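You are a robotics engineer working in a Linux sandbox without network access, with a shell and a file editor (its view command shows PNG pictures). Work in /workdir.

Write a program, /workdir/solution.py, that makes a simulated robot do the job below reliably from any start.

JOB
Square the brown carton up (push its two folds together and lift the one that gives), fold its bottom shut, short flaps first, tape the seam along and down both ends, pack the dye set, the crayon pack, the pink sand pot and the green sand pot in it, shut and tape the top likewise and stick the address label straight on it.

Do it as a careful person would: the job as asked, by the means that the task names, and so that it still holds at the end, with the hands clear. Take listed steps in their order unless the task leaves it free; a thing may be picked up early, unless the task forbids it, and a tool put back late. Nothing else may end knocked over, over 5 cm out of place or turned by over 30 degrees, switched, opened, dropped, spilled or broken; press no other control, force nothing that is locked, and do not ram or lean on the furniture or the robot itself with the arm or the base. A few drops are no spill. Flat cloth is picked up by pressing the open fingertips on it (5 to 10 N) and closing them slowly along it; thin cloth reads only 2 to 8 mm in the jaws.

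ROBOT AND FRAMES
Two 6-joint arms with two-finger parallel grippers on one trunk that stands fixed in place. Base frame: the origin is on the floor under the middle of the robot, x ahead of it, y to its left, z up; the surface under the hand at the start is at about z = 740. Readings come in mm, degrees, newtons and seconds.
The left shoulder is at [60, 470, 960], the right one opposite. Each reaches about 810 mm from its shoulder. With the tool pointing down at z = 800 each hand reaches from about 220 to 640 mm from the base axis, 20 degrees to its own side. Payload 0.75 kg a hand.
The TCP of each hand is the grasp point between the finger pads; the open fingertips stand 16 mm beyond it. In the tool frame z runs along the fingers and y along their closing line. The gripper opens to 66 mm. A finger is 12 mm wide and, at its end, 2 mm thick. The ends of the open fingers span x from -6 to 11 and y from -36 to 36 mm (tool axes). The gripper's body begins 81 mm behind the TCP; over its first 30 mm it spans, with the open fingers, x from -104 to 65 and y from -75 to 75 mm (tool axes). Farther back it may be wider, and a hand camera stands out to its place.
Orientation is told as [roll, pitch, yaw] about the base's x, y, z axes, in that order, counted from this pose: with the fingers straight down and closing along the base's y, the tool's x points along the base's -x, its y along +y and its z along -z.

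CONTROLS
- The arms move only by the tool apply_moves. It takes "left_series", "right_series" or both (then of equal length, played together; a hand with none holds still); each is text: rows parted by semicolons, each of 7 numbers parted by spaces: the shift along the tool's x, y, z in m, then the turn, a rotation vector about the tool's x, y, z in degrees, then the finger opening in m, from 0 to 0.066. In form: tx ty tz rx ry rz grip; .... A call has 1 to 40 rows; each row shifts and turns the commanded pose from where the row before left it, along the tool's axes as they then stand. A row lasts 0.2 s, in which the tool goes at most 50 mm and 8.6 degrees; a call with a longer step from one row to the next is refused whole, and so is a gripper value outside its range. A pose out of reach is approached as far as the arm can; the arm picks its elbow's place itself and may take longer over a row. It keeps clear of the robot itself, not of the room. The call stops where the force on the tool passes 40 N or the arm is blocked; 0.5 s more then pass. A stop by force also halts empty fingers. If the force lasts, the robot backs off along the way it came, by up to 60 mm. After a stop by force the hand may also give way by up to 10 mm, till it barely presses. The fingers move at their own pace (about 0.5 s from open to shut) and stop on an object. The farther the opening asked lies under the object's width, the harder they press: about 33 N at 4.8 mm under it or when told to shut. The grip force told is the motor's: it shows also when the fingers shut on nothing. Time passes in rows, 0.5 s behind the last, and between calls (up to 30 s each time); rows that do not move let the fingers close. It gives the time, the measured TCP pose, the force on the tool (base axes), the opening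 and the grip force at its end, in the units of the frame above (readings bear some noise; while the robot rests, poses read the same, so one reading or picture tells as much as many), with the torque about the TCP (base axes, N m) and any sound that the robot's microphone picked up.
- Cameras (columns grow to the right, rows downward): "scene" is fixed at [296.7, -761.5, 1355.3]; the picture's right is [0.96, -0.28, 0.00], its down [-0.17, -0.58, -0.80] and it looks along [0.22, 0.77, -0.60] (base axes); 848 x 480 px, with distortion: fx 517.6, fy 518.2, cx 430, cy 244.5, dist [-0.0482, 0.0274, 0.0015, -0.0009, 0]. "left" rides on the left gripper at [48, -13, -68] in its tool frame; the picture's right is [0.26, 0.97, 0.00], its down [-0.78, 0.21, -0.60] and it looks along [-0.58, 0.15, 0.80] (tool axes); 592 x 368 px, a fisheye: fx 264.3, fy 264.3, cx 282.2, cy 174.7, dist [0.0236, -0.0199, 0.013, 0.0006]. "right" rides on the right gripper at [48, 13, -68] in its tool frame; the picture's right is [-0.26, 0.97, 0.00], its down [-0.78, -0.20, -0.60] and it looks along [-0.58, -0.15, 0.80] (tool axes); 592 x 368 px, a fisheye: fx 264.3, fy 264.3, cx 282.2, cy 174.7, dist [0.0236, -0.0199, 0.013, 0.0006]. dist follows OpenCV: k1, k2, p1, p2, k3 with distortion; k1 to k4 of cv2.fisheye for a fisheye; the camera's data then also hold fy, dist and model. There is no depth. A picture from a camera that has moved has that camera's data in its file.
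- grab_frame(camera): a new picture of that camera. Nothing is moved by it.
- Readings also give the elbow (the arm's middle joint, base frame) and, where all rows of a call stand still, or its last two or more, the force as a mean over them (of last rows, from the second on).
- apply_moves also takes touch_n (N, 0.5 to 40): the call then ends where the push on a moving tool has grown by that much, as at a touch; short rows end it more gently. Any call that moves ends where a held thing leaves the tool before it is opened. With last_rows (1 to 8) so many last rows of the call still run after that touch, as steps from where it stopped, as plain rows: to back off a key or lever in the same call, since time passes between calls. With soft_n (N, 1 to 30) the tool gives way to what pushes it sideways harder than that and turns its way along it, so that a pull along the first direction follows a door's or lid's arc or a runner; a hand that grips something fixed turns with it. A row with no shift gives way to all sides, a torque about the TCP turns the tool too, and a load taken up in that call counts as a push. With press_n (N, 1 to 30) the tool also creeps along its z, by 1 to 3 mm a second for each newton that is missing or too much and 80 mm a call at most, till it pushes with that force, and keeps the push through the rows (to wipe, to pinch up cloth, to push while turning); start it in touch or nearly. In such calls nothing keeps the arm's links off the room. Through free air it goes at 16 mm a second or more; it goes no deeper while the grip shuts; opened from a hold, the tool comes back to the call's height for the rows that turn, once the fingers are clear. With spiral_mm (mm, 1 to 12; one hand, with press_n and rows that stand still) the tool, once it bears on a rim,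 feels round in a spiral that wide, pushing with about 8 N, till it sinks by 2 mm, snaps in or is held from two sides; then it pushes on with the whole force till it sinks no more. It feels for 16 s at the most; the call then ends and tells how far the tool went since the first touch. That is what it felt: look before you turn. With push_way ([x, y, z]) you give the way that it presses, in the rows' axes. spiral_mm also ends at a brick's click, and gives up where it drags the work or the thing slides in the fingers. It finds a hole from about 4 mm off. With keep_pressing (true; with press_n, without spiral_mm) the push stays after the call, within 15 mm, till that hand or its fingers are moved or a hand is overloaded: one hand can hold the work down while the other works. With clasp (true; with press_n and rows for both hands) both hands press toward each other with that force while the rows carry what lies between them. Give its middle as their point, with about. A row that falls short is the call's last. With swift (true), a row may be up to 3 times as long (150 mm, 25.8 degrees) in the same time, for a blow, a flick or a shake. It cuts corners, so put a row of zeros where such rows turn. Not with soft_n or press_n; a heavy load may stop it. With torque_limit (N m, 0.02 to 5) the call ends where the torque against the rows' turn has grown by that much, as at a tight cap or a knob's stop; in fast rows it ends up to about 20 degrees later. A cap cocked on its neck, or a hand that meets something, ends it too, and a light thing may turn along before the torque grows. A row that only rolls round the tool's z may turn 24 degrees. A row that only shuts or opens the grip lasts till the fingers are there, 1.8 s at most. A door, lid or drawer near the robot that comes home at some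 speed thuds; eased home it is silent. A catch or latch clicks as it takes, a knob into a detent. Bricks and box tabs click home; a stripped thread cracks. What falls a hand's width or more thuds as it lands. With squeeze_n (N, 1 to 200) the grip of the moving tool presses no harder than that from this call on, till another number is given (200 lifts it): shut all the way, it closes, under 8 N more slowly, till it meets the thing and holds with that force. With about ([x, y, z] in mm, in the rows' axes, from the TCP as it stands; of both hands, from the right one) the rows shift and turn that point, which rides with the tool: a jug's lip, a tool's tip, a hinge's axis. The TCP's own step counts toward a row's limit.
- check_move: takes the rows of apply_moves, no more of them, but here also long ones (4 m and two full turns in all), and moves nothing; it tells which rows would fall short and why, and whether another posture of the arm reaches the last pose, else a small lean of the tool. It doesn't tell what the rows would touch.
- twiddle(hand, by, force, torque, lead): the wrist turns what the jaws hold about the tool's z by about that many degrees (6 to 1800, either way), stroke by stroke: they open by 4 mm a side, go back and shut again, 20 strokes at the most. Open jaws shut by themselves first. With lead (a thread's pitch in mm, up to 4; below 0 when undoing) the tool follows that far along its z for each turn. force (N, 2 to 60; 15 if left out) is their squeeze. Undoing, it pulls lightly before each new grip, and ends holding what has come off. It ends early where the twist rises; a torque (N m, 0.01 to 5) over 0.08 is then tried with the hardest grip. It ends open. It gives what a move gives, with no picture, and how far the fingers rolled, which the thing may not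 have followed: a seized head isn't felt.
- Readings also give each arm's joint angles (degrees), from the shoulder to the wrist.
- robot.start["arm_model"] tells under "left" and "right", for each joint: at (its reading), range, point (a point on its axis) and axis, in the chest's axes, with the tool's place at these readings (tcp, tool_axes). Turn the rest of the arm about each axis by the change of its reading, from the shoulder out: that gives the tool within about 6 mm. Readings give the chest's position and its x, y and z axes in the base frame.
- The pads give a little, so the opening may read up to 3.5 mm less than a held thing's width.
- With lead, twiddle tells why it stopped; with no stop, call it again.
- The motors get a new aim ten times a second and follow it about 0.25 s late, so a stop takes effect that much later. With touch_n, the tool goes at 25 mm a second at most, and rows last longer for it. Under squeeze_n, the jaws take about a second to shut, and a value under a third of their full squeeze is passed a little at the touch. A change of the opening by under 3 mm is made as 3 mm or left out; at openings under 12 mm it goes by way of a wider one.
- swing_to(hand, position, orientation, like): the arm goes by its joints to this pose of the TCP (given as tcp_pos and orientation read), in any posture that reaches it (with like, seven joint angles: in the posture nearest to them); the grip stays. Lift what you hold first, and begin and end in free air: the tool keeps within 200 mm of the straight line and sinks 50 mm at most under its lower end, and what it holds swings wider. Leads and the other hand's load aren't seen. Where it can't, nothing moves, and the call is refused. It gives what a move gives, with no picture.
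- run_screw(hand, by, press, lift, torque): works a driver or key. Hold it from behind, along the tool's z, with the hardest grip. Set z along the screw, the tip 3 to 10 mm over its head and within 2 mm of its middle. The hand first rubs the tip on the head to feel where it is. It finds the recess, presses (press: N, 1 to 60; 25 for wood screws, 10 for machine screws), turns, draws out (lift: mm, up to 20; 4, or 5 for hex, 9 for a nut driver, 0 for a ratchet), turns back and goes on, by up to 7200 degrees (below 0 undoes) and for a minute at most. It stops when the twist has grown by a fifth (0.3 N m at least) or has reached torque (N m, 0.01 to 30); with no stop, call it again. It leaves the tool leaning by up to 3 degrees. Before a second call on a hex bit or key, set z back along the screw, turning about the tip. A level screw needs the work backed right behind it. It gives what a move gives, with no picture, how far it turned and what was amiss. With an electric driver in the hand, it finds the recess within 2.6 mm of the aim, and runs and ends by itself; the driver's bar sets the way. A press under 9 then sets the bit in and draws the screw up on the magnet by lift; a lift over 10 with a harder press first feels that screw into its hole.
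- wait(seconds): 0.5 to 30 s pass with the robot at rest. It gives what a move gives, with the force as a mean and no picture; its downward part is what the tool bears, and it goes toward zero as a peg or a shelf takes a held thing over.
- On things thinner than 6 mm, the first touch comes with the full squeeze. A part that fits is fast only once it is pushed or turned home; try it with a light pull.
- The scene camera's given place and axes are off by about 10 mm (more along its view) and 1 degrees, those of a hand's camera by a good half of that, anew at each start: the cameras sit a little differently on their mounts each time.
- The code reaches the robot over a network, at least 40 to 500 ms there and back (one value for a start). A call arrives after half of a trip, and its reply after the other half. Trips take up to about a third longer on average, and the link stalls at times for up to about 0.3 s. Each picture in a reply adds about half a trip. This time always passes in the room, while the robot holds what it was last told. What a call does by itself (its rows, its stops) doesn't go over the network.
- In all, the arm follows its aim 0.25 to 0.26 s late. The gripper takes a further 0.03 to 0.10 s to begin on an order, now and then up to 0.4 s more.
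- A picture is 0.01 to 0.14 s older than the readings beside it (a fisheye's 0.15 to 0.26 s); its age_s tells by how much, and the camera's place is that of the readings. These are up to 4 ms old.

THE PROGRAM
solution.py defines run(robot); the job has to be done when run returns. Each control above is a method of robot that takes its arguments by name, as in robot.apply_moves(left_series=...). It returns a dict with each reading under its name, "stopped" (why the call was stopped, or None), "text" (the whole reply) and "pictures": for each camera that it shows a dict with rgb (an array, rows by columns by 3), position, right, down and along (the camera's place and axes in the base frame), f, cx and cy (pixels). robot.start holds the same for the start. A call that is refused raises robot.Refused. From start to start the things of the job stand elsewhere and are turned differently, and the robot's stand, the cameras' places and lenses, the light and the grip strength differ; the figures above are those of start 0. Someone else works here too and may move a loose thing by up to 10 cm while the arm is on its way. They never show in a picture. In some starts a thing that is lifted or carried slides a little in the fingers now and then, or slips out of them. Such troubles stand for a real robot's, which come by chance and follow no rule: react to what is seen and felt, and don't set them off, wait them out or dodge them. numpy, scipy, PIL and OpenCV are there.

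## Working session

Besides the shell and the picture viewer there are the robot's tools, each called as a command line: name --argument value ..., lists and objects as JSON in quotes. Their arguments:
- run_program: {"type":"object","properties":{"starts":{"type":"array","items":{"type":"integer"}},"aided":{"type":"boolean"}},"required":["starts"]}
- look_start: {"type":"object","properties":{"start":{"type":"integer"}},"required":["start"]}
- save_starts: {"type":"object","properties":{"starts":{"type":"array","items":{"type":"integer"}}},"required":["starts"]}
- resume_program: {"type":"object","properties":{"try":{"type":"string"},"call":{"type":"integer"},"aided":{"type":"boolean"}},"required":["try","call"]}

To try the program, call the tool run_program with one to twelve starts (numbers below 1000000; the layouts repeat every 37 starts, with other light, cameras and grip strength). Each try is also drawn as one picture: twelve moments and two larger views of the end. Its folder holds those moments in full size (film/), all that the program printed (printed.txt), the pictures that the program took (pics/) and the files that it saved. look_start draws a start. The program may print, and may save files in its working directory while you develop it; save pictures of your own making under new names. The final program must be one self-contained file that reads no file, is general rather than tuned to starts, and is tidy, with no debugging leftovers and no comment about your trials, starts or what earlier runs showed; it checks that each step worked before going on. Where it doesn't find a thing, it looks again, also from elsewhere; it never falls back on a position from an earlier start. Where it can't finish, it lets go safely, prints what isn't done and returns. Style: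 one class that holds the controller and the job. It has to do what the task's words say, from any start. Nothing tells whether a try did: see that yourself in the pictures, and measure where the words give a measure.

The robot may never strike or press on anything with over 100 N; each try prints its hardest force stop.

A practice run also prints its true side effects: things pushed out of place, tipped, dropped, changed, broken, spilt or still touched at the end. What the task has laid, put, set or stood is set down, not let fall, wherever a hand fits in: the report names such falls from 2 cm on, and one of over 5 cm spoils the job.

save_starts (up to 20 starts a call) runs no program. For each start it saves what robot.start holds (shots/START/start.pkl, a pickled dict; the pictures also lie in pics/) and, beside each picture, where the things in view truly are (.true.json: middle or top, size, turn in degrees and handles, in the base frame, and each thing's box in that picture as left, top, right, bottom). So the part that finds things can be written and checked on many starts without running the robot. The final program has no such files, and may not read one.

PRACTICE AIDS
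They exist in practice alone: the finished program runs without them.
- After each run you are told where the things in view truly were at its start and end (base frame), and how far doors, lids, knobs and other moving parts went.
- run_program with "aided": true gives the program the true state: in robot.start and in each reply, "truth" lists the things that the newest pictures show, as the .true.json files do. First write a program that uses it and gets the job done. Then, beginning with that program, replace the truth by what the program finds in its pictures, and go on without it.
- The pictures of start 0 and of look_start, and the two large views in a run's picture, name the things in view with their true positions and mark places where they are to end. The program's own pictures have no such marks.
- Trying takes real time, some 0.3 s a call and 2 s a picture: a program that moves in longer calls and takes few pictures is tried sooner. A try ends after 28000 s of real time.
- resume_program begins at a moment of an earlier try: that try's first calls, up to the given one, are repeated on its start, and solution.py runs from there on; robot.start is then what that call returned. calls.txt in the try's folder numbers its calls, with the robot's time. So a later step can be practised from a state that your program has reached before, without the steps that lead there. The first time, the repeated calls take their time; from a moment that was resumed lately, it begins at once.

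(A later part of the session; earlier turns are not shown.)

```bash
cd /workdir && cat src/e_sight.py src/f_find.py src/h_tape.py
```

```text
    # ------------------------------------------------------------------ cameras

    def look(self, hand):
        """Takes a picture with a resting hand's camera."""
        picture = self.call("grab_frame", camera=hand)["pictures"][hand]
        q = self.read_joints(hand)
        p, R = forward(hand, q)[:2]
        axes = np.column_stack([picture[k] for k in ("right", "down", "along")])
        return dict(picture, hand=hand, q=q, opening=self.opening(hand), mount=(R.T @ (picture["position"] - p), R.T @ axes))

    def camera(self, view):
        """The calibrated place and axes of the camera that took a picture."""
        error = self.error[view["hand"]]
        p, R = forward(view["hand"], view["q"] + error[:6] + view.get("play", 0))[:2]
        return p + R @ (view["mount"][0] + error[6:9]), R @ turn(error[9:]) @ view["mount"][1]

    def facing(self, hand, p, target, side):
        """A waypoint at p, or as near as the hand gets, from which its camera, on the side with that bearing, sees target."""
        for _ in range(20):
            R = frame(target - p, heading(side)) @ turn(18 * Y)
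            if self.reaches(hand, p, R, 1):
                break
            p = p + .12 * (self.rest(hand)["p"] - p) * (1, 1, 0)
        return goal(p, R, 66)

    def rest(self, hand):
        return goal(MIRROR[hand] * vec(400, -330, 1000), lean(X, 5), 66)

    def survey(self):
        """Circles both hands over the table and photographs it from many postures."""
        views = []
        for k, side in enumerate((50, -30, 20, -70, -10, 40, -55, 70)):
            out = vec(70 * cos(45 * k), 140 * sin(45 * k), 90 * (k % 2))
            self.fly(self.facing("left", vec(360, 200, 945) + out, vec(450, 110 + out[1] / 2, TABLE), 180 + side),
                     self.facing("right", vec(360, -300, 945) + out, vec(450, -280 + out[1] / 2, TABLE), 180 - side),
                     over=None if k else 1000, hold=2)
            views += map(self.look, HANDS)
        return views

    def matches(self, views):
        """The sight lines, in the cameras' axes, of the spots that two pictures have in common, and those pictures' numbers."""
        sift, spots, found = cv2.SIFT_create(1200, contrastThreshold=.02), [], []
        for view in views:
            grey = cv2.cvtColor(view["rgb"], cv2.COLOR_RGB2GRAY)
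            lit = cv2.blur(grey, (9, 9)) > .4 * np.percentile(grey, 75)
            points, marks = sift.detectAndCompute(grey, cv2.erode(np.uint8(lit), np.ones((5, 5))))
            lines = sight_lines(view, vec(*[k.pt for k in points]) - .25)
            origin, axes = self.camera(view)
            spots.append((origin, lines, lines @ axes.T, np.sqrt(marks / marks.sum(1, keepdims=True))))
        for i, (origin_i, own_i, lines_i, marks_i) in enumerate(spots):
            for j, (origin_j, own_j, lines_j, marks_j) in enumerate(spots[:i]):
                base = unit(origin_j - origin_i)
                possible = (abs(unit(np.cross(lines_i, base)) @ lines_j.T) < .2) & ((lines_i @ base)[:, None] > lines_j @ base - .1)
                unlike = np.sqrt(np.maximum(2 - 2 * possible * (marks_i @ marks_j.T), 0))
                best, (first, second) = unlike.argmin(1), np.partition(unlike, 1, axis=1)[:, :2].T
                good = (first < np.minimum(.72 * second, .45)) & (unlike.argmin(0)[best] == np.arange(len(best)))
                found.append((own_i[good], own_j[best[good]], np.tile([i, j], (good.sum(), 1))))
        return [np.vstack(column) for column in zip(*found)]

    def calibrate(self, views):
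        """Finds the joints' offsets and the cameras' mounts with which the pictures' sight lines meet, those of the table on it."""
        def misses(a, b, base):
            """By how many pixels two sight lines miss each other, and how high over the first camera they come nearest."""
            na, nb, across = np.cross(base, a), np.cross(base, b), np.cross(a, b)
            return np.stack([views[0]["f"] * (na * b).sum(1) / np.sqrt((na ** 2 + nb ** 2).sum(1)),
                             a[:, 2] * (nb * across).sum(1) / ((across ** 2).sum(1) + 1e-6)])

        own_a, own_b, pairs = self.matches(views)
        n, e = len(views), 1e-4
        x, effect = np.zeros(24 + 6 * n), np.zeros((6 * n, 24 + 6 * n))
        prior = 1 / np.r_[[1.5, 1, 1, 2.5, 2.5, 2.5, 5, 5, 5, .5, .5, .5] * 2, [.08] * 6 * n] ** 2
        for i, view in enumerate(views):
            rows, k = slice(6 * i, 6 * i + 6), 12 * HANDS.index(view["hand"])
            effect[rows, k:k + 6] = effect[rows, 24 + 6 * i:30 + 6 * i] = jacobian(view["hand"], view["q"], view["mount"][0])
            effect[rows, k + 6:k + 12] = np.kron(np.eye(2), forward(view["hand"], view["q"])[1])
        cells = np.repeat(np.arange(2 * len(pairs)), 12), np.tile((6 * pairs[:, :, None] + np.arange(6)).ravel(), 2)
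        for scale in (20, 15, 10, 7, 5, 4, 3, 2, 1.5, 1, 1, 1, 1, 1, 1):
            origins, axes = (np.array(v)[pairs] for v in zip(*map(self.camera, views)))
            a, b = np.einsum("nij,nj->ni", axes[:, 0], own_a), np.einsum("nij,nj->ni", axes[:, 1], own_b)
            base = origins[:, 1] - origins[:, 0]
            off = misses(a, b, base)
            shift, turn_a, turn_b = (np.stack([(misses(*nudged(e * d)) - off) / e for d in np.eye(3)], -1) for nudged in (
                lambda d: (a, b, base + d), lambda d: (a @ turn(d).T, b, base), lambda d: (a, b @ turn(d).T, base)))
            off[1] += origins[:, 0, 2] - TABLE
            weight = np.tile(1 / (1 + (off[0] / scale) ** 2) / scale, (2, 1))
            weight[1] *= (scale < 3) * (abs(off[1]) < 5) * (abs((a * b).sum(1)) < .98) / (1 + (off[1] / 2 / scale) ** 2)
            slopes = np.dstack([vec(O, Z)[:, None] - shift, turn_a, shift, turn_b]) * weight[..., None]
            J = sparse.csr_matrix((slopes.ravel(), cells), (off.size, 6 * n))
            x -= np.linalg.solve(effect.T @ (J.T @ J @ effect) + np.diag(prior), effect.T @ (J.T @ (weight * off).ravel()) + prior * x)
            self.error = dict(zip(HANDS, x[:24].reshape(2, 12).copy()))
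            for view, play in zip(views, x[24:].reshape(n, 6).copy()):
                view["play"] = play
        for hand in HANDS:
            self.resync(hand)
        self.check(np.mean(abs(off[0]) < 1.5) > .5, "the pictures of the table don't agree")

    # ------------------------------------------------------------------ finding things

    def balance(self, views):
        """Takes the table's grey as the measure of each camera's colours."""
        for hand in HANDS:
            seen = np.vstack([self.sample(v, v["rgb"], floor_grid(TABLE)[30:75, 40:220]).reshape(-1, 3) for v in views if v["hand"] == hand])
            top = seen.max(1)
            self.grey[hand] = np.median(seen[(top > .6 * np.percentile(top, 75)) & (np.ptp(seen, axis=1) < .22 * top)], axis=0)

    def sample(self, view, image, points):
        origin, axes = self.camera(view)
        return cv2.remap(image, np.float32(pixels(view, (points - origin) @ axes)), None, cv2.INTER_LINEAR)

    def evidence(self, view, colour):
        """A picture of 1 where it shows the colour, of -1 where it shows another, and of 0 where it tells nothing."""
        rgb = cv2.GaussianBlur(np.float32(view["rgb"] / self.grey[view["hand"]]), (3, 3), .7)
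        hue, strength, light = cv2.split(cv2.cvtColor(rgb, cv2.COLOR_RGB2HSV))

        def shows(name):
            return np.any([((hue - h0) % 360 <= h1 - h0) & (s0 <= strength) & (strength <= s1) & (v0 <= light) & (light <= v1)
                           for h0, h1, s0, s1, v0, v1 in COLOURS[name]], axis=0)

        own = cv2.morphologyEx(np.uint8(shows(colour)), cv2.MORPH_CLOSE, np.ones((3, 3)))
        enclosed = cv2.drawContours(0 * own, cv2.findContours(own, cv2.RETR_EXTERNAL, cv2.CHAIN_APPROX_SIMPLE)[0], -1, 1, cv2.FILLED)
        return np.float32(np.where(own, 1, np.where(enclosed | shows("dark") | shows("white"), 0, -1)))

    def plan_view(self, views, colour, height):
        """What the pictures tell of a colour at each place over the table."""
        layers = np.array([self.sample(v, self.evidence(v, colour), floor_grid(height)) for v in views])
        return layers.sum(0) / (abs(layers).sum(0) + .5)

    def fit(self, views, colour, shape, guess, steps):
        """Varies the numbers of a shape, a list of convex parts, till its outline covers the colour best in all pictures.

        Gives the numbers, the share (from -1 to 1) by which the pictures agree inside that outline, and the sum of that.
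        """
        points, sights = np.vstack(shape(*guess)), []
        middle, radius = (points.min(0) + points.max(0)) / 2, size(np.ptp(points, axis=0)) / 2 + 30
        for view in views:
            origin, axes = self.camera(view)
            axes, half = frame(middle - origin, axes[:, 0]), np.tan(np.arcsin(min(radius / size(middle - origin), .88)))
            lines = np.stack(np.broadcast_arrays(*np.meshgrid(*[np.linspace(-half, half, 201)] * 2), 1), -1)
            sights.append((origin, axes, half, self.sample(view, self.evidence(view, colour), origin + lines @ axes.T)))

        def covered(numbers):
            parts, inside = shape(*numbers), []
            for origin, axes, half, seen in sights:
                mask = np.zeros((201, 201), np.uint8)
                for part in parts:
                    P = (part - origin) @ axes
                    cv2.fillConvexPoly(mask, cv2.convexHull(np.int32(1600 * (P[:, :2] / np.maximum(P[:, 2:], 5) / half + 1))), 1, shift=4)
                inside.append(seen[mask > 0])
            return np.concatenate(inside)

        best, score = vec(*guess), covered(guess).sum()
        moves = np.diag(steps)[np.nonzero(steps)]
        for scale in (4, 2, 1, .5, .25):
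            for _ in range(12):
                before = score
                for move in np.vstack([moves, -moves]) * scale:
                    tried = covered(best + move).sum()
                    if tried > score:
                        best, score = best + move, tried
                if score == before:
                    break
        inside = covered(best)
        return best, score / (abs(inside).sum() + .1 * len(inside) / len(views) + 1), score

    def locate(self, views, name, within=np.inf):
        """Searches for a thing, anywhere and however it lies, or near where it was. Notes and gives it as a block, or gives None."""
        colour, height, lies = LOOKS[name]
        seen, places, found = self.plan_view(views, colour, TABLE + height), floor_grid(TABLE).reshape(-1, 3), []
        was, gun, yaws = self.things.get(name, block(O, 0, O)), name == "tape gun", range(0, 360, 10)
        near = (np.linalg.norm(places - was["p"], axis=1) < within) & (places[:, 1] < (-100 if gun else np.inf))
        if gun and within < np.inf:
            lies, yaws = {FLAT: lies[FLAT]}, was["yaw"] + np.arange(-40, 41, 10)
        for lie, parts in lies.items():
            def shape(x, y, yaw):
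                return [vec(x, y, TABLE) + part @ turn(yaw * Z).T for part in parts]

            tries = []
            for yaw in yaws:
                mask = np.zeros((101, 101), np.float32)
                for part in shape(0, 0, yaw):
                    cv2.fillConvexPoly(mask, cv2.convexHull(np.int32(part[:, 1::-1] / CELL + 50.5)), 1)
                mask = 1.7 * mask - .7 * cv2.dilate(mask, np.ones((7, 7)))
                match = cv2.filter2D(seen, -1, mask, borderType=cv2.BORDER_CONSTANT).ravel()[near]
                tries.append((match.max(), *places[near][match.argmax(), :2], yaw))
            numbers, share, score = self.fit(views, colour, shape, max(tries)[1:], (2, 2, 0 if "pot" in name else 2))
            found.append((score * abs(share), share, *numbers, lie))
        _, share, x, y, yaw, lie = max(found)
        if share < (.35 if gun else .15):
            return None
        yaw = wrap(yaw) if gun else wrap(yaw + 60, 180) - 60 if name == "flat carton" else wrap(yaw + 90, 180) - 90
        self.things[name] = block(vec(x, y, TABLE), yaw, SIZES[name], lie=lie)
        return self.things[name]

    def search(self, hand, name):
        """Looks for a thing from high over the hand's half of the table, and from other places if that doesn't show it."""
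        views, m = [], MIRROR[hand]
        for stands in (((440, -560, 160), (250, -430, 180), (440, -300, 200), (400, -150, 220)),
                       ((300, -620, 200), (520, -440, 220), (280, -250, 150))):
            for x, y, side in stands:
                self.fly(**{hand: self.facing(hand, m * vec(330, y, 1050), m * vec(x, y, TABLE), m[1] * side)}, over=1040, hold=2)
                views.append(self.look(hand))
            if self.locate(views, name):
                return self.things[name]
        raise RuntimeError(f"the {name} isn't to be seen")

    def hover(self, hand, name, pose, over):
        """Takes a hand to its waypoint pose(thing) over a thing and finds that anew. Gives it, or None if it has been moved."""
        before = pose(self.things[name])
        self.fly(**{**{h: self.rest(h) for h in HANDS if not self.state[h]["push"].any()}, hand: before}, over=over, hold=2)
        thing = self.locate([self.look(hand)], name, 130)
        if not thing:
            self.search(hand, name)
        elif size(pose(thing)["p"] - before["p"]) < 14 and size(turn_of(pose(thing)["R"].T @ before["R"])) < 10:
            return thing
        return None

    def look_at(self, centre, aside=-50, hands=HANDS):
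        """Pictures of a place on the carton from its ends."""
        self.fly(**{h: self.facing(h, centre + vec(aside, -190, 170) * MIRROR[h], centre, 225 * MIRROR[h][1]) for h in hands},
                 over=centre[2] + 130, hold=2)
        return list(map(self.look, hands))

    def find_carton(self, form, angle=0, hands=HANDS):
        """Corrects the carton's place. Gives the angle of its walls or of its long flaps."""
        def shape(x, y, yaw, angle):
            return [vec(x, y, TABLE) + part @ turn(yaw * Z).T for part in carton_parts(form, angle)]

        points, views = np.vstack(shape(*self.middle[:2], self.yaw, angle)), []
        for aside in (-50, 20):
            views += self.look_at(vec(*points.mean(0)[:2], points[:, 2].max() - 70), aside, hands)
            (x, y, yaw, angle), share, _ = self.fit(views, "brown", shape, (*self.middle[:2], self.yaw, angle), (2, 2, 1, 2))
            if share > .7 and len(views) > 1:
                break
        self.check(share > .6, "the carton isn't where and as it should be")
        self.set_carton(vec(x, y), yaw)
        return angle

    def table_edges(self, views):
        """The x of the table's front edge and the y of its left edge."""
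        seen, grid = self.plan_view(views, "grey", TABLE), floor_grid(TABLE)
        front = np.cumsum(np.percentile(seen[:, 100:210], 70, axis=1)[:60]).argmin()
        left = 200 + np.cumsum(np.percentile(seen[front + 4:front + 50], 70, axis=0)[200:]).argmax()
        return grid[front, left, :2]

    # ------------------------------------------------------------------ the tape

    def over_gun(self, gun, lift=140, back=75, tilt=5, grip=66):
        along = heading(gun["yaw"])
        return goal(gun["p"] - (42 + back) * along - 17 * np.cross(Z, along) + (8 + lift) * Z, lean(along, tilt), grip)

    def fetch_gun(self, gun):
        """Hangs the fallen tape gun from its butt and draws it out on its plate, near its place."""
        roll, home, along = gun["lie"][0], self.gun_home, heading(gun["yaw"])
        butt = gun["p"] + turn(gun["yaw"] * Z) @ lain(vec(-118, -17, 0), *gun["lie"])
        butt[2] = max(butt[2] - 21, TABLE + 8)
        end = vec(np.clip(home["p"][0] - 150, 280, 320), home["p"][1] - 30, TABLE + 9)

        def take(tilt, side):
            grip = goal(butt, lean(along, tilt, side), 60)
            return [self.raised("right", grip, TABLE + 300), {**grip, "p": vec(*butt[:2], max(butt[2] + 80, TABLE + 140))}, grip]

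        def draw(yaw, side):
            way = heading(yaw)
            path = [goal(end + ahead * way + up * Z, lean(way, tilt, -side if roll == 180 else side), 0)
                    for ahead, up, tilt in ((345, 285, 35), (172, 247, 32), (100, 205, 24), (48, 148, 14), (14, 80, 4), (0, 0, -4))]
            return path + [goal(end + 16 * Z, turn(-.55 * roll * way) @ path[-1]["R"], 0)] * (abs(roll) == 90)

        def ease(tilt, side, yaw):
            return (self.ease("right", obstacles, *take(tilt, side)) + self.ease("right", [], *draw(yaw, side))
                    + tilt / 8 - abs(yaw - home["yaw"]) / 8)

        obstacles = self.others("tape gun") + [self.outline(0, 950, 8)]
        tilt, side, yaw = max(product((25, 10, -5, -20), (1, -1), home["yaw"] + vec(0, -15, 15, -30)), key=lambda how: ease(*how))
        above, *down = take(tilt, side)
        self.fly(right=above, over=1000)
        self.go("right", *down, step=18)
        self.ease_off("right")
        self.go("right", goal(grip=0), hold=1)
        self.check(self.holds("right"), "the fallen tape gun isn't in the fingers")
        first, *path = draw(yaw, side)
        self.fly(right=goal(above["p"], push=3 * Z), step=15)
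        self.fly(right=first, step=20, spin=4)
        self.go("right", *path, step=12, spin=4, hold=1)
        self.go("right", goal(grip=66, push=O), hold=3)
        self.fly(right=goal(self.want("right") - 110 * self.state["right"]["R"][:, 2]), step=20)

    def recover_gun(self):
        """Unless the tape gun is known to lie handily on its plate, searches for it and lays it so."""
        for _ in range(6):
            gun = self.things.get("tape gun") or self.search("right", "tape gun")
            home = self.gun_home or gun
            if gun["lie"] == FLAT and size(gun["p"] - home["p"]) < 150 and abs(wrap(gun["yaw"] - home["yaw"])) < 42:
                return
            del self.things["tape gun"]
            if not self.attempt(lambda: self.fetch_gun(gun)):
                self.let_go()
        raise RuntimeError("the tape gun can't be picked up again")

    def find_gun(self):
        for _ in range(5):
            self.recover_gun()
            if self.hover("right", "tape gun", self.over_gun, 900):
                return self.things["tape gun"]
        raise RuntimeError("the tape gun doesn't keep its place")

    def take_gun(self):
        """Takes the tape gun by its handle and lifts it a little, so that the butt comes to rest against the hand."""
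        gun = self.find_gun()
        self.gun_home, above = self.gun_home or gun, self.over_gun(gun, 70, 0, 28, 46)
        del self.things["tape gun"]
        self.fly(right=above, bend=1 if self.solve("right", above["p"], above["R"], bend=-1) is None else -1)
        self.go("right", self.over_gun(gun, 0, 0, 28, 46), step=18)
        self.ease_off("right")
        self.go("right", goal(grip=0), hold=1)
        self.check_gun()
        self.lever["right"] = GUN_AXES @ ROLLER
        self.go("right", goal(self.want("right") + 30 * Z, push=3 * Z), goal(self.want("right") + 65 * Z, lean(heading(gun["yaw"]), 37)), step=12)
        self.check_gun()

    def check_gun(self):
        self.check(18 < self.opening("right") < 24.5, "the tape gun doesn't sit in the fingers")

    def sight_gun(self):
        """Measures with the left hand's camera where the roller sits in the right hand's grip."""
        self.check_gun()
        p, R = self.pose("right")
        (u, w), share, _ = self.fit([self.look("left")], "tape", lambda u, w: [
            p + (part + (u, ROLLER[1], w)) @ (R @ GUN_AXES).T for part in TAPE], ROLLER[::2], (2, 2))
        self.lever["right"] = GUN_AXES @ vec(u, ROLLER[1], w)
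        self.check(share > .55 and abs(u - ROLLER[0]) < 16 and abs(w - ROLLER[2]) < 25, "the tape gun has slid in the fingers")

    def put_gun(self):
        """Carries the tape gun back the way it came and lays it where it belongs, drawing it backward in case it droops."""
        G = turn(self.gun_home["yaw"] * Z)
        R, back = G @ GUN_AXES.T, -G[:, 0]
        p = self.gun_home["p"] + G @ vec(134 - (GUN_AXES.T @ self.lever["right"])[0], -17, 11)
        if "right" in self.unsure:
            self.take_aim("right")
        while self.trail:
            self.fly(right=self.trail.pop(), bend=-1, step=25, spin=5)
            self.check(self.holds("right"), "the tape gun has slipped out")
        self.fly(right=goal(p + 70 * Z - 20 * back, R, push=3 * Z), bend=0, step=25, spin=5)
        self.go("right", goal(p + 40 * Z - 8 * back), step=15)
        self.set_down("right", p)
        self.check(self.holds("right"), "the tape gun has slipped out")
        self.things["tape gun"] = self.gun_home

    def leave_gun(self):
        """Puts the tape gun down if the hand still has it, and takes the hand up."""
        for _ in range(2):
            if self.holds("right") and self.attempt(self.put_gun):
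                break
        self.go("right", goal(grip=46, push=O), hold=1)
        self.lever["right"], self.trail = O, []
        self.fly(right=self.raised("right", self.state["right"], 900), bend=0)

    def restore_gun(self):
        """Sees to it that the tape gun lies as it lay."""
        for _ in range(4):
            gun = self.find_gun()
            if size(gun["p"] - self.gun_home["p"]) < 25 and abs(wrap(gun["yaw"] - self.gun_home["yaw"])) < 15:
                return
            self.persist(self.take_gun, 3)
            self.leave_gun()
        raise RuntimeError("the tape gun isn't back in its place")

    def gun_at(self, u, z, pitch, push=O, v=0):
        """A waypoint with the roller's axis over the seam's line and the gun pitched down from a."""
        along, side = cos(pitch) * self.a - sin(pitch) * Z, np.cross(self.a, Z)
        R = np.column_stack([along, np.cross(side, along), side]) @ GUN_AXES.T
        return goal(self.spot(u, v, z) - R @ self.lever["right"], R, push=push + 2 * Z)

    def dab(self, u, z, pitch, way):
        """Presses the roller on harder and harder till the tape is heard to take. Gives how far in it was aimed."""
        self.heard = ""
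        for depth in range(0, 28, 3):
            self.go("right", self.gun_at(u + depth * way @ self.a, z + depth * way[2], pitch, min(depth, 4) * way), step=4)
            if "rip" in self.heard:
                break
        self.check("rip" in self.heard, "the tape doesn't take")
        return depth

    def top_pitch(self, u, rim):
        """The gun's pitch on the top: clear of the left hand, but with the wrist well bent."""
        for pitch in range(104 if u > 50 else 116, 90, -2):
            q = self.solve("right", *map(self.gun_at(u, rim + 12, pitch).get, "pR"), bend=1)
            if q is not None and q[4] > 24 and -110 < q[3] < 0:
                break
        return pitch

    def tape_half(self, rim):
        """Tapes the right end wall and the seam from there past its middle, while the left hand holds the carton."""
        at, pitch = self.gun_at, self.top_pitch(103, rim)
        flat = turn((self.yaw + 180) * Z) @ GUN_AXES.T
        for pose in (goal(self.spot(200, 15, TABLE + 100) - flat @ self.lever["right"], flat, push=3 * Z), at(195, rim + 52, 153)):
            self.fly(right=pose, bend=-1, step=25, spin=5, hold=2)
            self.trail.append(pose)
            self.check_gun()
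        self.sight_gun()
        self.move(goal(push=3 * self.a - 16 * Z), [at(170, rim - 26, 158), at(141, rim - 30, 158)], step=14)
        self.check_gun()
        self.settle("right")
        self.dab(131, rim - 30, 158, -self.a)
        self.move(goal(push=-16 * Z), [at(150, rim - 25, 158), at(152, rim + 30, 150)], step=12)
        self.fly(right=at(130, rim + 42, pitch), spin=5)
        self.check_gun()
        self.go("right", at(103, rim + 36, pitch), at(103, rim + 25, pitch), step=8)
        self.settle("right")
        height = rim + 17 - self.dab(103, rim + 17, pitch, -Z)
        for u in (72, 42, 12, -18):
            self.heard, pitch = "", self.top_pitch(u, rim)
            self.go("right", at(u, height, pitch, -4 * Z, 3), step=6)
            for _ in range(3):
                if "rip" not in self.heard:
                    height -= 2
                    self.go("right", *[at(u + back, height, pitch, -4 * Z, 3) for back in (35, 0)], step=6)
            self.check("rip" in self.heard, "the tape doesn't run")
        self.heard = ""
        self.go("right", at(-16, rim + 45, pitch), step=10)
        self.fly(right=at(-6, rim + 52, 154), bend=-1, spin=5)
        self.fly(right=at(205, rim + 70, 154), bend=-1, spin=5, hold=2)
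        self.check("snap" in self.heard, "the tape isn't cut")

    def spin_carton(self, rim, by):
        """Turns the carton clockwise (or a little back), in strokes with two opposite corners between the open fingers, and onto its station."""
        def both(yaw, side, off, z, push=0, shift=O):
            corner = LONG * heading(yaw) + side * WIDE * heading(yaw + 90)
            out = heading(yaw + side * 45)
            return [goal(self.middle + shift + k * (corner + (off - 25) * out) + z * Z, turn(18 * out) @ lean(-k * out, 13), 66, -push * k * out)
                    for k in (-1, 1)]

        end, path = self.yaw - by, []
        while not path or self.yaw > end + .5:
            top, side = max((wrap(self.yaw + 35 * k + 120, 180) - 120, k) for k in (-1, 1))
            first, shift = top - 35 * side, self.station - self.middle
            last = first - min(self.yaw - end, top + 141)
            if not path:
                self.fly(*both(first, side, 25, rim + 35), over=rim + 35)
            path = [both(yaw - 35 * side, side, 30, rim + 35) for yaw in (-100, -70, -45) if path and yaw < top]
            path += [both(first, side, 20, rim + 25), both(first, side, 18, rim - 28), both(first, side, 0, rim - 28, 4)]
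            path += [both(first + t * (last - first), side, 0, rim - 28, 4, min(2 * t, 1) * shift) for t in np.arange(1, 7) / 6]
            path += [both(last, side, 18, rim - 28, 0, shift), both(last, side, 22, rim + 30, 0, shift)]
            self.move(*zip(*path), step=14, spin=4)
            self.set_carton(self.station, self.yaw + last - first)
        self.set_carton(self.middle, wrap(self.yaw + 90, 180) - 90)

    def lay_strip(self, side):
        """Sets the carton right on its station, holds it shut and tapes its right half."""
        rim = RIM[side]
        self.find_carton(side, 15)
        if abs(self.yaw - SEAM) > 7 or size(self.middle - self.station) > 20:
            self.spin_carton(rim, self.yaw - SEAM)
            self.find_carton(side, 15)
        self.hold_shut(rim)
        self.take_gun()
        self.tape_half(rim)
        self.leave_gun()
        self.go("left", goal(self.want("left") + 60 * Z, push=O), step=15)

    def tape(self, side):
        """Tapes the seam and both ends in two overlapping strips."""
        for second in (False, True):
            if second:
                self.find_carton(side)
                self.spin_carton(RIM[side], self.yaw - SEAM + 180)
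            self.persist(lambda: self.lay_strip(side), 8, self.recover_gun)
            self.recover_gun()
```

```bash
cd /workdir && cat src/j_job.py dev.py; cat off.py
```

```text
    # ------------------------------------------------------------------ the job

    def check(self, good, trouble):
        if not good:
            raise RuntimeError(trouble)

    def attempt(self, action):
        """Tells whether an action worked, and keeps its trouble if not."""
        try:
            action()
        except Exception as trouble:
            self.trouble = str(trouble)
            print(f"That didn't work: {trouble}")
            return False
        return True

    def persist(self, action, tries, look_again=None):
        """Tries an action till it works; after each failure the hands let go."""
        for left in reversed(range(tries)):
            if self.attempt(action):
                return
            self.check(left, self.trouble)
            self.let_go()
            if look_again:
                look_again()

    def let_go(self):
        """Puts the tape gun down, opens the fingers where they hold something and lifts both hands clear."""
        if self.lever["right"].any():
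            self.leave_gun()
        self.move(*[goal(grip=min(self.opening(h) + 25, 66), push=O) for h in HANDS], hold=2)
        self.fly(*[self.raised(h, self.state[h], self.want(h)[2] + 40) for h in HANDS], bend=0, step=15)
        self.fly(*map(self.rest, HANDS), over=1020)

    def take_stock(self):
        """Calibrates the arms and finds everything on the table."""
        views = self.survey()
        self.calibrate(views)
        self.balance(views)
        self.edges = self.table_edges(views)
        for name in LOOKS:
            if not self.locate(views, name):
                self.search("right" if name in ("tape gun", "flat carton") else "left", name)
        label, self.flat = self.things["label"], self.things.pop("flat carton")
        self.things["feeder"] = block(label["p"] + 26 * heading(label["yaw"] + 90), label["yaw"], (120, 118, 74))

    def fixtures(self):
        return [self.things[name] for name in ("label", "feeder", "tape gun")]

    def choose_station(self):
        """Where the carton is worked on, and how far left of that it is packed. Gives the zones that this takes."""
        fixed, found = self.fixtures(), []
        for x, y in product(range(350, 411, 10), range(-50, 21, 10)):
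            self.set_carton(vec(x, y), SEAM)
            above = [(vec(*g["p"][:2], 943) - d * self.a, g["R"], d) for g in map(self.stowed, GOODS) for d in range(0, 120, 10)]
            aside = max((d + 10 for p, R, d in above if not self.reaches("left", p, R)), default=0)
            zones = [block(self.spot(0, 0, TABLE), SEAM + k, (280, 116, 99)) for k in (0, 45, 90, 135)]
            zones += [block(self.spot(u, 0, TABLE), SEAM, dims) for u, dims in (
                (30, (400, 170, 99)), (-aside, (240, 170, 99)), (-aside - 180, (140, 60, 99)))]
            room = min(gap(corners(b, 7), zones) for b in fixed)
            cost = abs(x - 378) / 4 + abs(y + 5) / 6 + max(self.edges[0] + 100 - x, 0) / 2 - 2 * min(room, 18)
            found.append((cost, x, y, aside, zones))
        _, x, y, self.aside, zones = min(found)
        self.station = vec(x, y, 0)
        self.set_carton(self.station, SEAM)
        self.open_carton = self.outline(-self.aside, RIM["open"], 14)
        return zones

    def squaring_ease(self, flat):
        """How well the hands can square the carton up where it lies."""
        a, (x, y, _), fixed = heading(flat["yaw"]), flat["p"], self.fixtures()
        near, far = flat["p"] - 195 * a, flat["p"] + 197 * a
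        room = min(gap(corners(b, 7), [flat]) for b in fixed)
        return (min(self.ease("left", fixed, goal(near, lean(a, 30), 66), goal(near + 11 * Z, lean(a, 52), 66)),
                    self.ease("right", fixed, goal(far, lean(-a, 42), 66)), 4 * room - 8, 13)
                - max(abs(flat["yaw"] + 90) - 7, 0) - max(abs(x - 440) - 35, 0) / 4 - max(self.edges[0] + 110 - x, -190 - y, 0) / 4)

    def choose_place(self):
        """Where the carton is squared up."""
        found = [(self.squaring_ease(self.flat), -1, self.flat)]
        for x, y, yaw in product(range(380, 481, 20), range(-240, -39, 20), (-97, -90, -83)):
            place = block(vec(x, y, TABLE), yaw, self.flat["dims"])
            cost = size(place["p"] - self.flat["p"]) / 60 + abs(yaw + 90) / 7 + abs(x - 440) / 40 + 3
            found.append((self.squaring_ease(place) - cost, len(found), place))
        return max(found)[2]

    def make_room(self):
        """Moves the goods out of the way of the carton and the hands."""
        flat = self.flat
        self.place = place = self.choose_place()
        zones = [block(flat["p"] + t * (place["p"] - flat["p"]), flat["yaw"] + t * (place["yaw"] - flat["yaw"]), (380, 250, 99))
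                 for t in np.linspace(0, 1, 5)]
        zones += self.choose_station() + [{**place, "dims": vec(680, 110, 99)}]
        for _ in range(16):
            amiss = [name for name in GOODS if gap(corners(self.things[name], 4), zones[1:]) < 3
                     or self.packing_grip(name, self.things[name])[0] < 0]
            if not amiss:
                return
            order = sorted(amiss, key=lambda name: 6 * ("pot" in name) - self.parking_grip(name, self.things[name])[0])
            self.check(any(self.attempt(lambda: self.park(name, zones)) for name in order), "there is no room to work")
        raise RuntimeError("the goods don't get out of the way")

    def open_up(self):
        """Slides the flat carton to its place, opens it and stands it up."""
        self.set_carton(self.flat["p"] - 75 * heading(self.flat["yaw"]), self.flat["yaw"])
        for _ in range(12):
            self.slant = self.find_carton("lying", self.slant)
            self.flat = {**self.flat, "p": self.spot(75, 0, TABLE), "yaw": self.yaw}
            if self.slant > 20:
                self.stand_up(self.slant, self.station + 120 * heading(SEAM), SEAM)
                return
            if size(self.flat["p"] - self.place["p"]) > 15 or abs(self.yaw - self.place["yaw"]) > 4:
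                self.drag(self.flat, self.place)
            else:
                self.square_up()
                self.slant = 30
        raise RuntimeError("the carton doesn't open")

    def erect(self):
        """Opens the carton and stands it up square, bottom up. If it slips on the way, it may have landed either way."""
        def find_standing():
            self.find_carton("standing", self.slant)

        for _ in range(5):
            if not self.attempt(self.open_up):
                self.let_go()
            if self.attempt(find_standing):
                return self.persist(lambda: self.lock_square(120), 3, find_standing)
        raise RuntimeError("the carton doesn't stand")

    def fill(self):
        """Turns the carton over and packs it."""
        self.find_carton("bottom")
        self.turn_over(self.station - self.aside * heading(SEAM))
        self.find_carton("open")
        self.things["carton"] = self.open_carton = self.outline(0, RIM["open"], 5)
        for name in STOWED:
            self.pack(name)
        del self.things["carton"]
        if self.aside:
            self.shove("left", self.aside)
        self.find_carton("open")

    def steps(self):
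        return [("finding the things", self.take_stock), ("making room", self.make_room), ("squaring the carton up", self.erect),
                ("folding the bottom", lambda: self.shut("bottom")), ("taping the bottom", lambda: self.tape("bottom")),
                ("packing", self.fill), ("folding the top", lambda: self.shut("top")), ("taping the top", lambda: self.tape("top")),
                ("putting the tape gun back", self.restore_gun), ("sticking the label on", self.label)]

    def work(self):
        """Does the steps in their order, as far as they succeed, and takes the hands away."""
        steps = self.steps()
        while steps and self.attempt(steps[0][1]):
            steps.pop(0)
        print("Not done: " + ", ".join(name for name, _ in steps) if steps else "The carton is packed, taped and labelled.")
        self.attempt(self.let_go)


def run(robot):
    Packer(robot).work()
"""dev wrapper round job.Packer: logging, truth, states"""
import sys,os,pickle,time,traceback,subprocess
sys.path.insert(0,'/workdir')
from job import *
import job
np.set_printoptions(precision=1,suppress=True,linewidth=200)
DRY=bool(os.environ.get('DRY'))
CAL9={'left':vec(1.11,.45,-.46,-2.86,-1.78,.58,2.4,3.07,-.39,.43,-.1,-.06),'right':vec(.39,.48,-.6,-1.98,-.66,2.39,9.97,1.57,-7.78,.44,-.07,.1)}
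def cloud(h,st):
    p,R,e,w=forward(h,st['q']); P=np.vstack([fingers(st['grip']),BODY])@R.T+p
    return P,np.vstack([np.linspace(p-130*R[:,2],w,4),np.linspace(w,e,10)])
GP=np.vstack(GUN+[box(-42,135,-58,24,-29,-29)[:6]])-vec(-39,-17,-20)
STATES={}; T0=time.time()
def load_state(state):
    if isinstance(state,tuple): return pickle.loads(pickle.load(open(f'/workdir/runs/{state[0]}/states.pkl','rb'))[state[1]])
    return pickle.load(open(f'/workdir/st/{state}.pkl','rb'))
class D(Packer):
    verbose=1
    def __init__(s,robot,state=None):
        if not DRY: sys.stdout=open('log.txt','w',buffering=1)
        s.n=0; s.T={}; s.last=''
        Packer.__init__(s,robot); s.note(robot.start)
        if state: s.__dict__.update(load_state(state)); s.__dict__.pop('verbose',0)
        if isinstance(state,tuple): s.n=state[1]
    def note(s,r):
        for t in r.get('truth',[]):
            n=t['name']
            if n=='sand pot':
                old=[k for k in s.T if k.startswith('sand pot')]; near=sorted((size(vec(*s.T[k]['centre'])-t['centre']),k) for k in old)
                n=near[0][1] if near and (near[0][0]<30 or len(old)>1) else 'sand pot %d'%len(old)
            s.T[n]=t
    def where(s):
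        return next((f'{x.name}:{x.lineno}' for x in traceback.extract_stack()[::-1] if x.name not in('where','call','move','go','fly','plan','check','settle','sight_gun','gun_sits','show','raised','wrapper','look')),'')
    def plan(s,paths,*a,**k):
        S=Packer.plan(s,paths,*a,**k)
        if DRY:
            w=set(); n=len(next(iter(S.values())))
            for i in range(n):
                C={h:cloud(h,S[h][i] if h in S else s.state[h]) for h in HANDS}; d=lambda A,B:np.linalg.norm(A[:,None]-B[None],axis=2).min()
                g=min(d(C['left'][0],C['right'][0])-8,d(C['left'][0],C['right'][1])-40,d(C['left'][1],C['right'][0])-40,d(C['left'][1],C['right'][1])-75)
                if g<15: w.add('HANDS NEAR %d'%(g//10*10))
                for h in S:
                    q=S[h][i]['q']; wr=forward(h,q)[3]
                    if q[2]<BENT-6: w.add(h+' STRETCHED')
                    if spare(q)<2: w.add(h+' LIMIT')
                    if abs(q[4])<10 and not (len(a)>2 and a[2] is not None): w.add(h+' SINGULAR')
                    if gap(C[h][0],[DECK])<15 or (wr[0]<212 and wr[2]<880): w.add(h+' DECK')
                    if C[h][0][20:,2].min()<745: w.add(h+' TABLE')
                    if h=='right' and s.lever[h].any() and not s.where().startswith(('take_gun','set_down','leave_gun')):
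                        P=S[h][i]['p']+GP@(S[h][i]['R']@GUN_AXES).T
                        if P[:,2].min()<TABLE+22: w.add('GUN LOW %d'%((P[:,2].min()-TABLE)//5*5))
                        if gap(P,s.others())<30: w.add('GUN NEAR THING')
            if hasattr(s,'W'): s.W|={x+'@'+s.where().split(':')[0] for x in w}
            elif w or os.environ.get('Q'): print('  ',s.where(),n,*sorted(w),*[np.round(S[h][-1]['q']).astype(int) for h in S])
        return S
    def check(s,good,trouble):
        if not DRY: Packer.check(s,good,trouble)
    def call(s,name,**kw):
        r=Packer.call(s,name,**kw); s.n+=1; s.note(r)
        if DRY: return r
        STATES[s.n]=pickle.dumps({**{k:v for k,v in s.__dict__.items() if k not in('robot','views','reply')},'reply':{k:v for k,v in s.reply.items() if k not in('pictures','truth')}})
        if name in('apply_moves','wait'):
            if s.verbose or r['stopped']:
                print(f"[{s.n}|{s.reply['time_s']:.0f}] {s.where()}",*[s.show(h) for h in HANDS if h+'_series' in kw],(r['stopped'] or '')[:130]+s.roller(),r.get('heard',''),end=''); c=s.cartons(); print('' if c==s.last else ' | '+c); s.last=c
            x={k:r[k] for k in r if not k.startswith(('left','right','chest','stopped in')) and k not in('stopped','text','time_s','truth','pictures','stops so far','heard')}
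            if x and name!='wait': print('     ',str(x)[:160])
        return r
    def show(s,h):
        p,R=s.pose(h); i=lambda v:','.join('%.0f'%x for x in v); return f"{h[0]} {i(p)} e {i(p-s.want(h))} g{s.opening(h):.0f} F{size(s.force(h)):.0f}"
    def cartons(s):
        o=[f"{''.join(w[0] for w in k.split()[2:])}{t['now']:.0f}" for k,t in s.T.items() if k.startswith('brown carton ') and 'now' in t and abs(t['now'])>3.5 and k[13:] not in('back wall','right wall')]
        t=s.T.get('brown carton')
        if not t or 'brown carton back wall' not in s.T: return ''
        return '%.0f,%.0f,%.0f y%.0f t%.0f '%(*(vec(*t['centre'])+s.T['brown carton back wall']['centre'])/2,t['yaw'],t['tilt'])+' '.join(sorted(o))
    def save(s,name):
        if DRY: return
        pickle.dump({k:v for k,v in s.__dict__.items() if k not in('robot','views')},open(f'/workdir/st/{name}.pkl','wb')); print('SAVED',name,'call',s.n,os.getcwd())
    def pic(s,cam): return s.call('grab_frame',camera=cam)['pictures'][cam]
    def take_stock(s):
        if DRY:
            s.things,s.edges=pickle.load(open(f'/workdir/lay/{s.robot.arg}.pkl','rb')); s.things['tape gun']['lie']=FLAT; label,s.flat=s.things['label'],s.things.pop('flat carton')
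            s.things['feeder']=block(label['p']+26*heading(label['yaw']+90),label['yaw'],(120,118,74)); return
        s.verbose=0; Packer.take_stock(s); s.verbose=1; pickle.dump(({**s.things,'flat carton':s.flat},s.edges),open('lay.pkl','wb')); print('EDGES',s.edges,'ERR',s.error)
    def choose_station(s):
        z=Packer.choose_station(s); s.zones=z; print('STATION',s.station,s.aside); return z
    def choose_place(s):
        p=Packer.choose_place(s); f=s.flat; s.place=dict(p); print('PLACE',vec(*f['p'][:2],f['yaw']),'->',vec(*p['p'][:2],p['yaw'])); return p
    def park(s,n,z):
        a=s.things[n]['p']; s.zones=z; Packer.park(s,n,z); print('PARKED',n,a[:2],s.things[n]['p'][:2])
    def go_on(s,first=0,last=99):
        for i,(n,f) in enumerate(s.steps()):
            if first<=i<=last:
                if not DRY: print('STEP',i,n,'call',s.n,'wall %.0f cpu %.0f'%(time.time()-T0,time.process_time()))
                f()
        s.let_go()
        if not DRY: print('END call',s.n)
    def tfind(s,name):
        if name=='flat carton':
            t=s.T['brown carton']; return block(vec(*t['centre'][:2],TABLE)+75*heading(t['yaw']),t['yaw'],SIZES[name])
        t=s.T[{'tape gun':'red tape gun','pink sand pot':'sand pot 0','green sand pot':'sand pot 1','label':'address label'}.get(name,name)]
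        b=block(vec(*t['centre'][:2],TABLE),t['yaw'],SIZES[name])
        return b
    def find_carton(s,form,angle=0,hands=HANDS):
        if DRY:
            rg=np.random.default_rng(s.n+int(os.environ.get('SEED',0))*1000); J=float(os.environ.get('JIT',0))
            jit=J*rg.uniform(-1,1,4)*{'lying':(5,5,2,2),'standing':(22,22,14,4),'bottom':(12,12,8,0),'top':(12,12,8,0),'open':(12,12,5,0)}[form]
            s.fit=lambda v,c,sh,g,st:(vec(*g)+(jit if len(g)==4 else 0),1,1); s.look=lambda h:None
            return Packer.find_carton(s,form,angle,hands)
        g=(*s.middle[:2],s.yaw); a=Packer.find_carton(s,form,angle,hands); t=s.T['brown carton']; b=vec(*s.T['brown carton back wall']['centre']); yaw=s.yaw+wrap(t['yaw']-s.yaw,180)
        c=vec(*t['centre']) if form=='lying' else b-76.75*heading(yaw+90) if form=='standing' else (b+t['centre'])/2
        s.gauge=(s.middle-c)*(1,1,0); print('   CARTON',form,'guess',vec(*g),'seen',vec(*s.middle[:2],s.yaw,a),'err',vec(*(s.middle-c)[:2],s.yaw-yaw),'share %.2f'%s.share,s.cartons()); return a
    def fit(s,*a):
        r=Packer.fit(s,*a); s.share=r[1]; s.fits=getattr(s,'fits',[])[-4:]+['%d/%.2f'%(r[2]/100,r[1])]
        if a[1]=='white' and not a[3][0]: print('   LABEL ON',r)
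        return r
    def locate(s,views,name,*a):
        if DRY: return s.things.setdefault(name,s.gun_home)
        b=Packer.locate(s,views,name,*a)
        if b is None: print('   NOT SEEN',name,'%.2f'%s.share); return b
        try: t=min((s.tfind(n) for n in ([name] if 'pot' not in name else list(GOODS)[:2])),key=lambda t:size(t['p']-b['p'])); e=vec(*(b['p']-t['p'])[:2],0 if 'pot' in name else wrap(b['yaw']-t['yaw'],180))
        except KeyError: e=None
        print('   SEEN',name,vec(*b['p'][:2],b['yaw']),'err',e,*((b['lie'],'tilt',s.T.get('red tape gun',{}).get('tilt'),*s.fits) if name=='tape gun' and not a else ('%.2f'%s.share,))); return b
    def look(s,h):
        if DRY: return None
        v=Packer.look(s,h)
        if s.verbose: pickle.dump((v,s.T,{k:x for k,x in s.__dict__.items() if k in('error','things','state','middle','yaw','lever','grey')},s.where(),s.pose('right')),open(f"{s.n:03d}_{h}.pkl",'wb'))
        return v
    def sight_gun(s):
        if DRY: return
        try: Packer.sight_gun(s)
        finally: print('   LEVER',GUN_AXES.T@s.lever['right'],'%.2f'%s.share,s.roller())
    def holds(s,h): return s.state[h]['grip']==0 if DRY else Packer.holds(s,h)
    def attempt(s,f):
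        try: f()
        except RuntimeError as t:
            if DRY and 'room for' not in str(t) and 'no hand' not in str(t): raise
            s.trouble=str(t); print('TROUBLE',s.n,str(t)[:100],[f"{x.name}:{x.lineno}" for x in traceback.extract_tb(t.__traceback__) if x.name not in('attempt','<lambda>','move','go','fly','check','halt','persist')][-2:])
            if not DRY: s.pic('scene')
            return False
        return True
    def roller(s):
        if DRY or 'red tape gun' not in s.T or not s.lever['right'].any(): return ''
        G,R=s.gunpose(GUN_AXES); r=G+R@vec(141,-50,0); p,T=s.pose('right'); t=s.T['brown carton']; a=heading(s.yaw+wrap(t['yaw']-s.yaw,180))
        d=r-(vec(*t['centre'])+s.T['brown carton back wall']['centre'])/2-49.75*Z
        return ' roller %.0f,%.0f,%.0f RO %.0f,%.0f,%.0f'%(d@a,d@np.cross(Z,a),d[2],*GUN_AXES.T@T.T@(r-p))
    def gunpose(s,Rtg):
        from scipy.optimize import least_squares
        t=s.T['red tape gun']; G=vec(*t['centre']); hd=vec(*t['handles'][0])-G; R0=s.pose('right')[1]@Rtg
        def f(x):
            R=turn(x)@R0; return np.r_[R@vec(-93.4,-17,0)-hd,np.degrees(np.arccos(np.clip(R[2,2],-1,1)))-t['tilt'],np.hypot(*R[:2,0])*wrap(bearing(R[:,0])-t['yaw'])]
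        return G,turn(least_squares(f,np.zeros(3)+.01).x)@R0
def guard(f,robot):
    if DRY: return f(robot)
    try: f(robot)
    except Exception as e:
        print('FAIL',repr(e),[f"{x.name}:{x.lineno}" for x in traceback.extract_tb(e.__traceback__)][1:6]); robot.grab_frame(camera='scene')
    pickle.dump(STATES,open('states.pkl','wb'))
"""offline helpers: load a saved hand picture with the controller's state"""
import sys,glob; sys.path.insert(0,'/workdir')
from dev import *
def load(f):
    v,T,st,where,pose=pickle.load(open(f,'rb')); s=Packer.__new__(Packer); s.__dict__.update(st); s.T=T; s.where=where; s.rp=pose
    if hasattr(s,'yaw'): s.set_carton(s.middle,s.yaw)
    return s,v
def draw(s,v,im,parts,c=(0,255,255),k=1):
    o,A=s.camera(v)
    for P in parts:
        from scipy.spatial import ConvexHull
        L=unit(P-o); F=frame(L.mean(0),A[:,0]); Q=L@F; H=ConvexHull(Q[:,:2]/np.maximum(Q[:,2:],.02)).vertices
        E=np.vstack([np.linspace(P[a],P[b],12) for a,b in zip(H,np.roll(H,-1))]); cv2.polylines(im,[np.int32(k*pixels(v,(E-o)@A))],True,c,1)
def gunpose(s):
    from scipy.optimize import least_squares
    t=s.T['red tape gun']; G=vec(*t['centre']); hd=vec(*t['handles'][0])-G; R0=s.rp[1]@GUN_AXES
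    f=lambda x:(lambda R:np.r_[R@vec(-93.4,-17,0)-hd,np.degrees(np.arccos(np.clip(R[2,2],-1,1)))-t['tilt'],np.hypot(*R[:2,0])*wrap(bearing(R[:,0])-t['yaw'])])(turn(x)@R0)
    return G,turn(least_squares(f,np.zeros(3)+.01).x)@R0
def show(I,c):
    I=list(I); I+=[I[0]*0]*(-len(I)%c); cv2.imwrite('/workdir/v/a.png',np.vstack([np.hstack(I[k:k+c]) for k in range(0,len(I),c)]))
```

```bash
cd /workdir && for s in 0 3 7 9 12 15 17 20 22; do echo "== $s"; grep LEVER runs/085_start$s/log.txt | cut -c1-120; done
```

```text
== 0
   LEVER [181. -33.  44.] 0.65  roller 195,-27,53 RO 177,-33,48
   LEVER [176.  -33.   40.5] 0.68  roller 193,-34,53 RO 178,-34,44
   LEVER [182. -33.  39.] 0.65  roller 191,-17,53 RO 178,-33,41
   LEVER [181. -33.  14.] 0.66  roller 187,7,52 RO 180,-35,15
== 3
   LEVER [184.5 -33.   24.5] 0.62  roller 194,-13,49 RO 181,-34,23
   LEVER [184. -33.   8.] 0.66  roller 192,8,48 RO 183,-34,2
   LEVER [187. -33.  25.] 0.59  roller 195,-3,49 RO 180,-32,22
   LEVER [183. -33.  24.] 0.62  roller 192,1,51 RO 182,-34,22
== 7
   LEVER [172.5 -33.   28. ] 0.58  roller 193,-13,48 RO 182,-33,21
   LEVER [185.5 -33.   24.5] 0.58  roller 192,-5,50 RO 184,-35,18
   LEVER [179. -33.  27.] 0.56  roller 198,-3,51 RO 179,-33,18
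   LEVER [175.5 -33.   22. ] 0.60  roller 196,0,55 RO 180,-36,17
== 9
   LEVER [180. -33.  28.] 0.51  roller 191,-9,49 RO 183,-32,31
   LEVER [184.5 -33.   21. ] 0.49  roller 192,-3,44 RO 186,-28,26
   LEVER [183.5 -33.   25.5] 0.53  roller 192,-6,48 RO 183,-32,31
   LEVER [186.5 -33.   22.5] 0.52  roller 190,-2,50 RO 184,-32,28
   LEVER [177.5 -33.   22. ] 0.50  roller 193,-2,52 RO 180,-32,27
   LEVER [181. -33.  20.] 0.51  roller 193,-0,50 RO 181,-31,22
== 12
   LEVER [191.5 -33.   34. ] 0.58  roller 198,-17,47 RO 178,-25,33
   LEVER [186.  -33.   32.5] 0.59  roller 199,-13,47 RO 176,-25,30
   LEVER [196. -33.  29.] 0.59  roller 196,-4,41 RO 179,-21,25
   LEVER [190.  -33.   32.5] 0.58  roller 197,-10,49 RO 177,-26,31
   LEVER [193. -33.  31.] 0.59  roller 204,-8,50 RO 175,-26,30
   LEVER [190. -33.  31.] 0.59  roller 196,-11,50 RO 175,-28,29
   LEVER [193. -33.  32.] 0.57  roller 199,-8,45 RO 177,-25,31
   LEVER [195. -33.  32.] 0.54  roller 195,-9,48 RO 179,-26,30
   LEVER [195. -33.  30.] 0.55  roller 196,-12,48 RO 179,-27,28
   LEVER [194. -33.  33.] 0.54  roller 196,-16,51 RO 176,-27,32
   LEVER [193. -33.  30.] 0.54  roller 195,-7,51 RO 177,-28,28
   LEVER [196. -33.  17.] 0.53  roller 195,1,51 RO 179,-27,15
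   LEVER [195.  -33.   26.5] 0.52  roller 195,-5,51 RO 178,-27,24
   LEVER [195. -33.  28.] 0.56  roller 197,-5,51 RO 177,-27,26
== 15
   LEVER [181. -33.  19.] 0.52  roller 205,-5,57 RO 179,-37,10
   LEVER [182.5 -33.   19. ] 0.55  roller 201,4,57 RO 180,-38,9
   LEVER [186.5 -33.   17. ] 0.54  roller 202,5,55 RO 184,-38,8
   LEVER [183.5 -33.   19. ] 0.50  roller 204,-6,57 RO 179,-38,11
   LEVER [186. -33.  21.] 0.52  roller 206,0,56 RO 179,-35,12
   LEVER [182.5 -33.   20.5] 0.53  roller 206,3,57 RO 180,-38,11
   LEVER [186.5 -33.   22. ] 0.53  roller 200,6,59 RO 181,-39,13
   LEVER [186.  -33.   18.5] 0.58  roller 199,8,58 RO 181,-38,7
   LEVER [188. -33.  24.] 0.49  roller 203,-6,53 RO 181,-36,16
   LEVER [185.5 -33.   20. ] 0.61  roller 204,-6,53 RO 180,-36,7
   LEVER [186. -33.  26.] 0.62  roller 197,-10,53 RO 185,-38,16
== 17
   LEVER [188.  -33.   22.5] 0.51  roller 193,-15,53 RO 181,-35,27
   LEVER [184.5 -33.   27.5] 0.55  roller 197,-15,54 RO 178,-34,32
   LEVER [185.5 -33.   24.5] 0.52  roller 193,-8,51 RO 181,-35,31
   LEVER [181.5 -33.   14. ] 0.59  roller 193,9,55 RO 180,-37,15
   LEVER [187.5 -33.   25.5] 0.50  roller 193,-13,54 RO 178,-37,29
   LEVER [184. -33.  26.] 0.60  roller 196,-17,56 RO 177,-36,30
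== 20
   LEVER [208. -33.   8.] 0.46  roller 190,14,35 RO 187,-19,4
   LEVER [187.5 -33.    8. ] 0.46  roller 199,16,49 RO 174,-28,3
== 22
   LEVER [187. -33.  26.] 0.57  roller 197,-4,52 RO 179,-33,24
   LEVER [186. -33.  29.] 0.55  roller 194,-18,49 RO 180,-31,27
   LEVER [187.5 -33.   28.5] 0.52  roller 201,-3,47 RO 181,-30,28
   LEVER [191.5 -33.   31. ] 0.50  roller 198,-5,50 RO 180,-30,30
   LEVER [185.5 -33.   28. ] 0.53  roller 199,-2,48 RO 179,-31,28
   LEVER [187.5 -33.   28. ] 0.54  roller 202,-4,51 RO 179,-32,27
   LEVER [185. -33.  28.] 0.54  roller 200,-3,50 RO 180,-32,28
   LEVER [182.  -33.   24.5] 0.53  roller 200,-0,51 RO 179,-32,26
   LEVER [185.5 -33.   26. ] 0.53  roller 197,-1,47 RO 184,-31,26
   LEVER [187. -33.  28.] 0.53  roller 196,3,50 RO 183,-32,27
```

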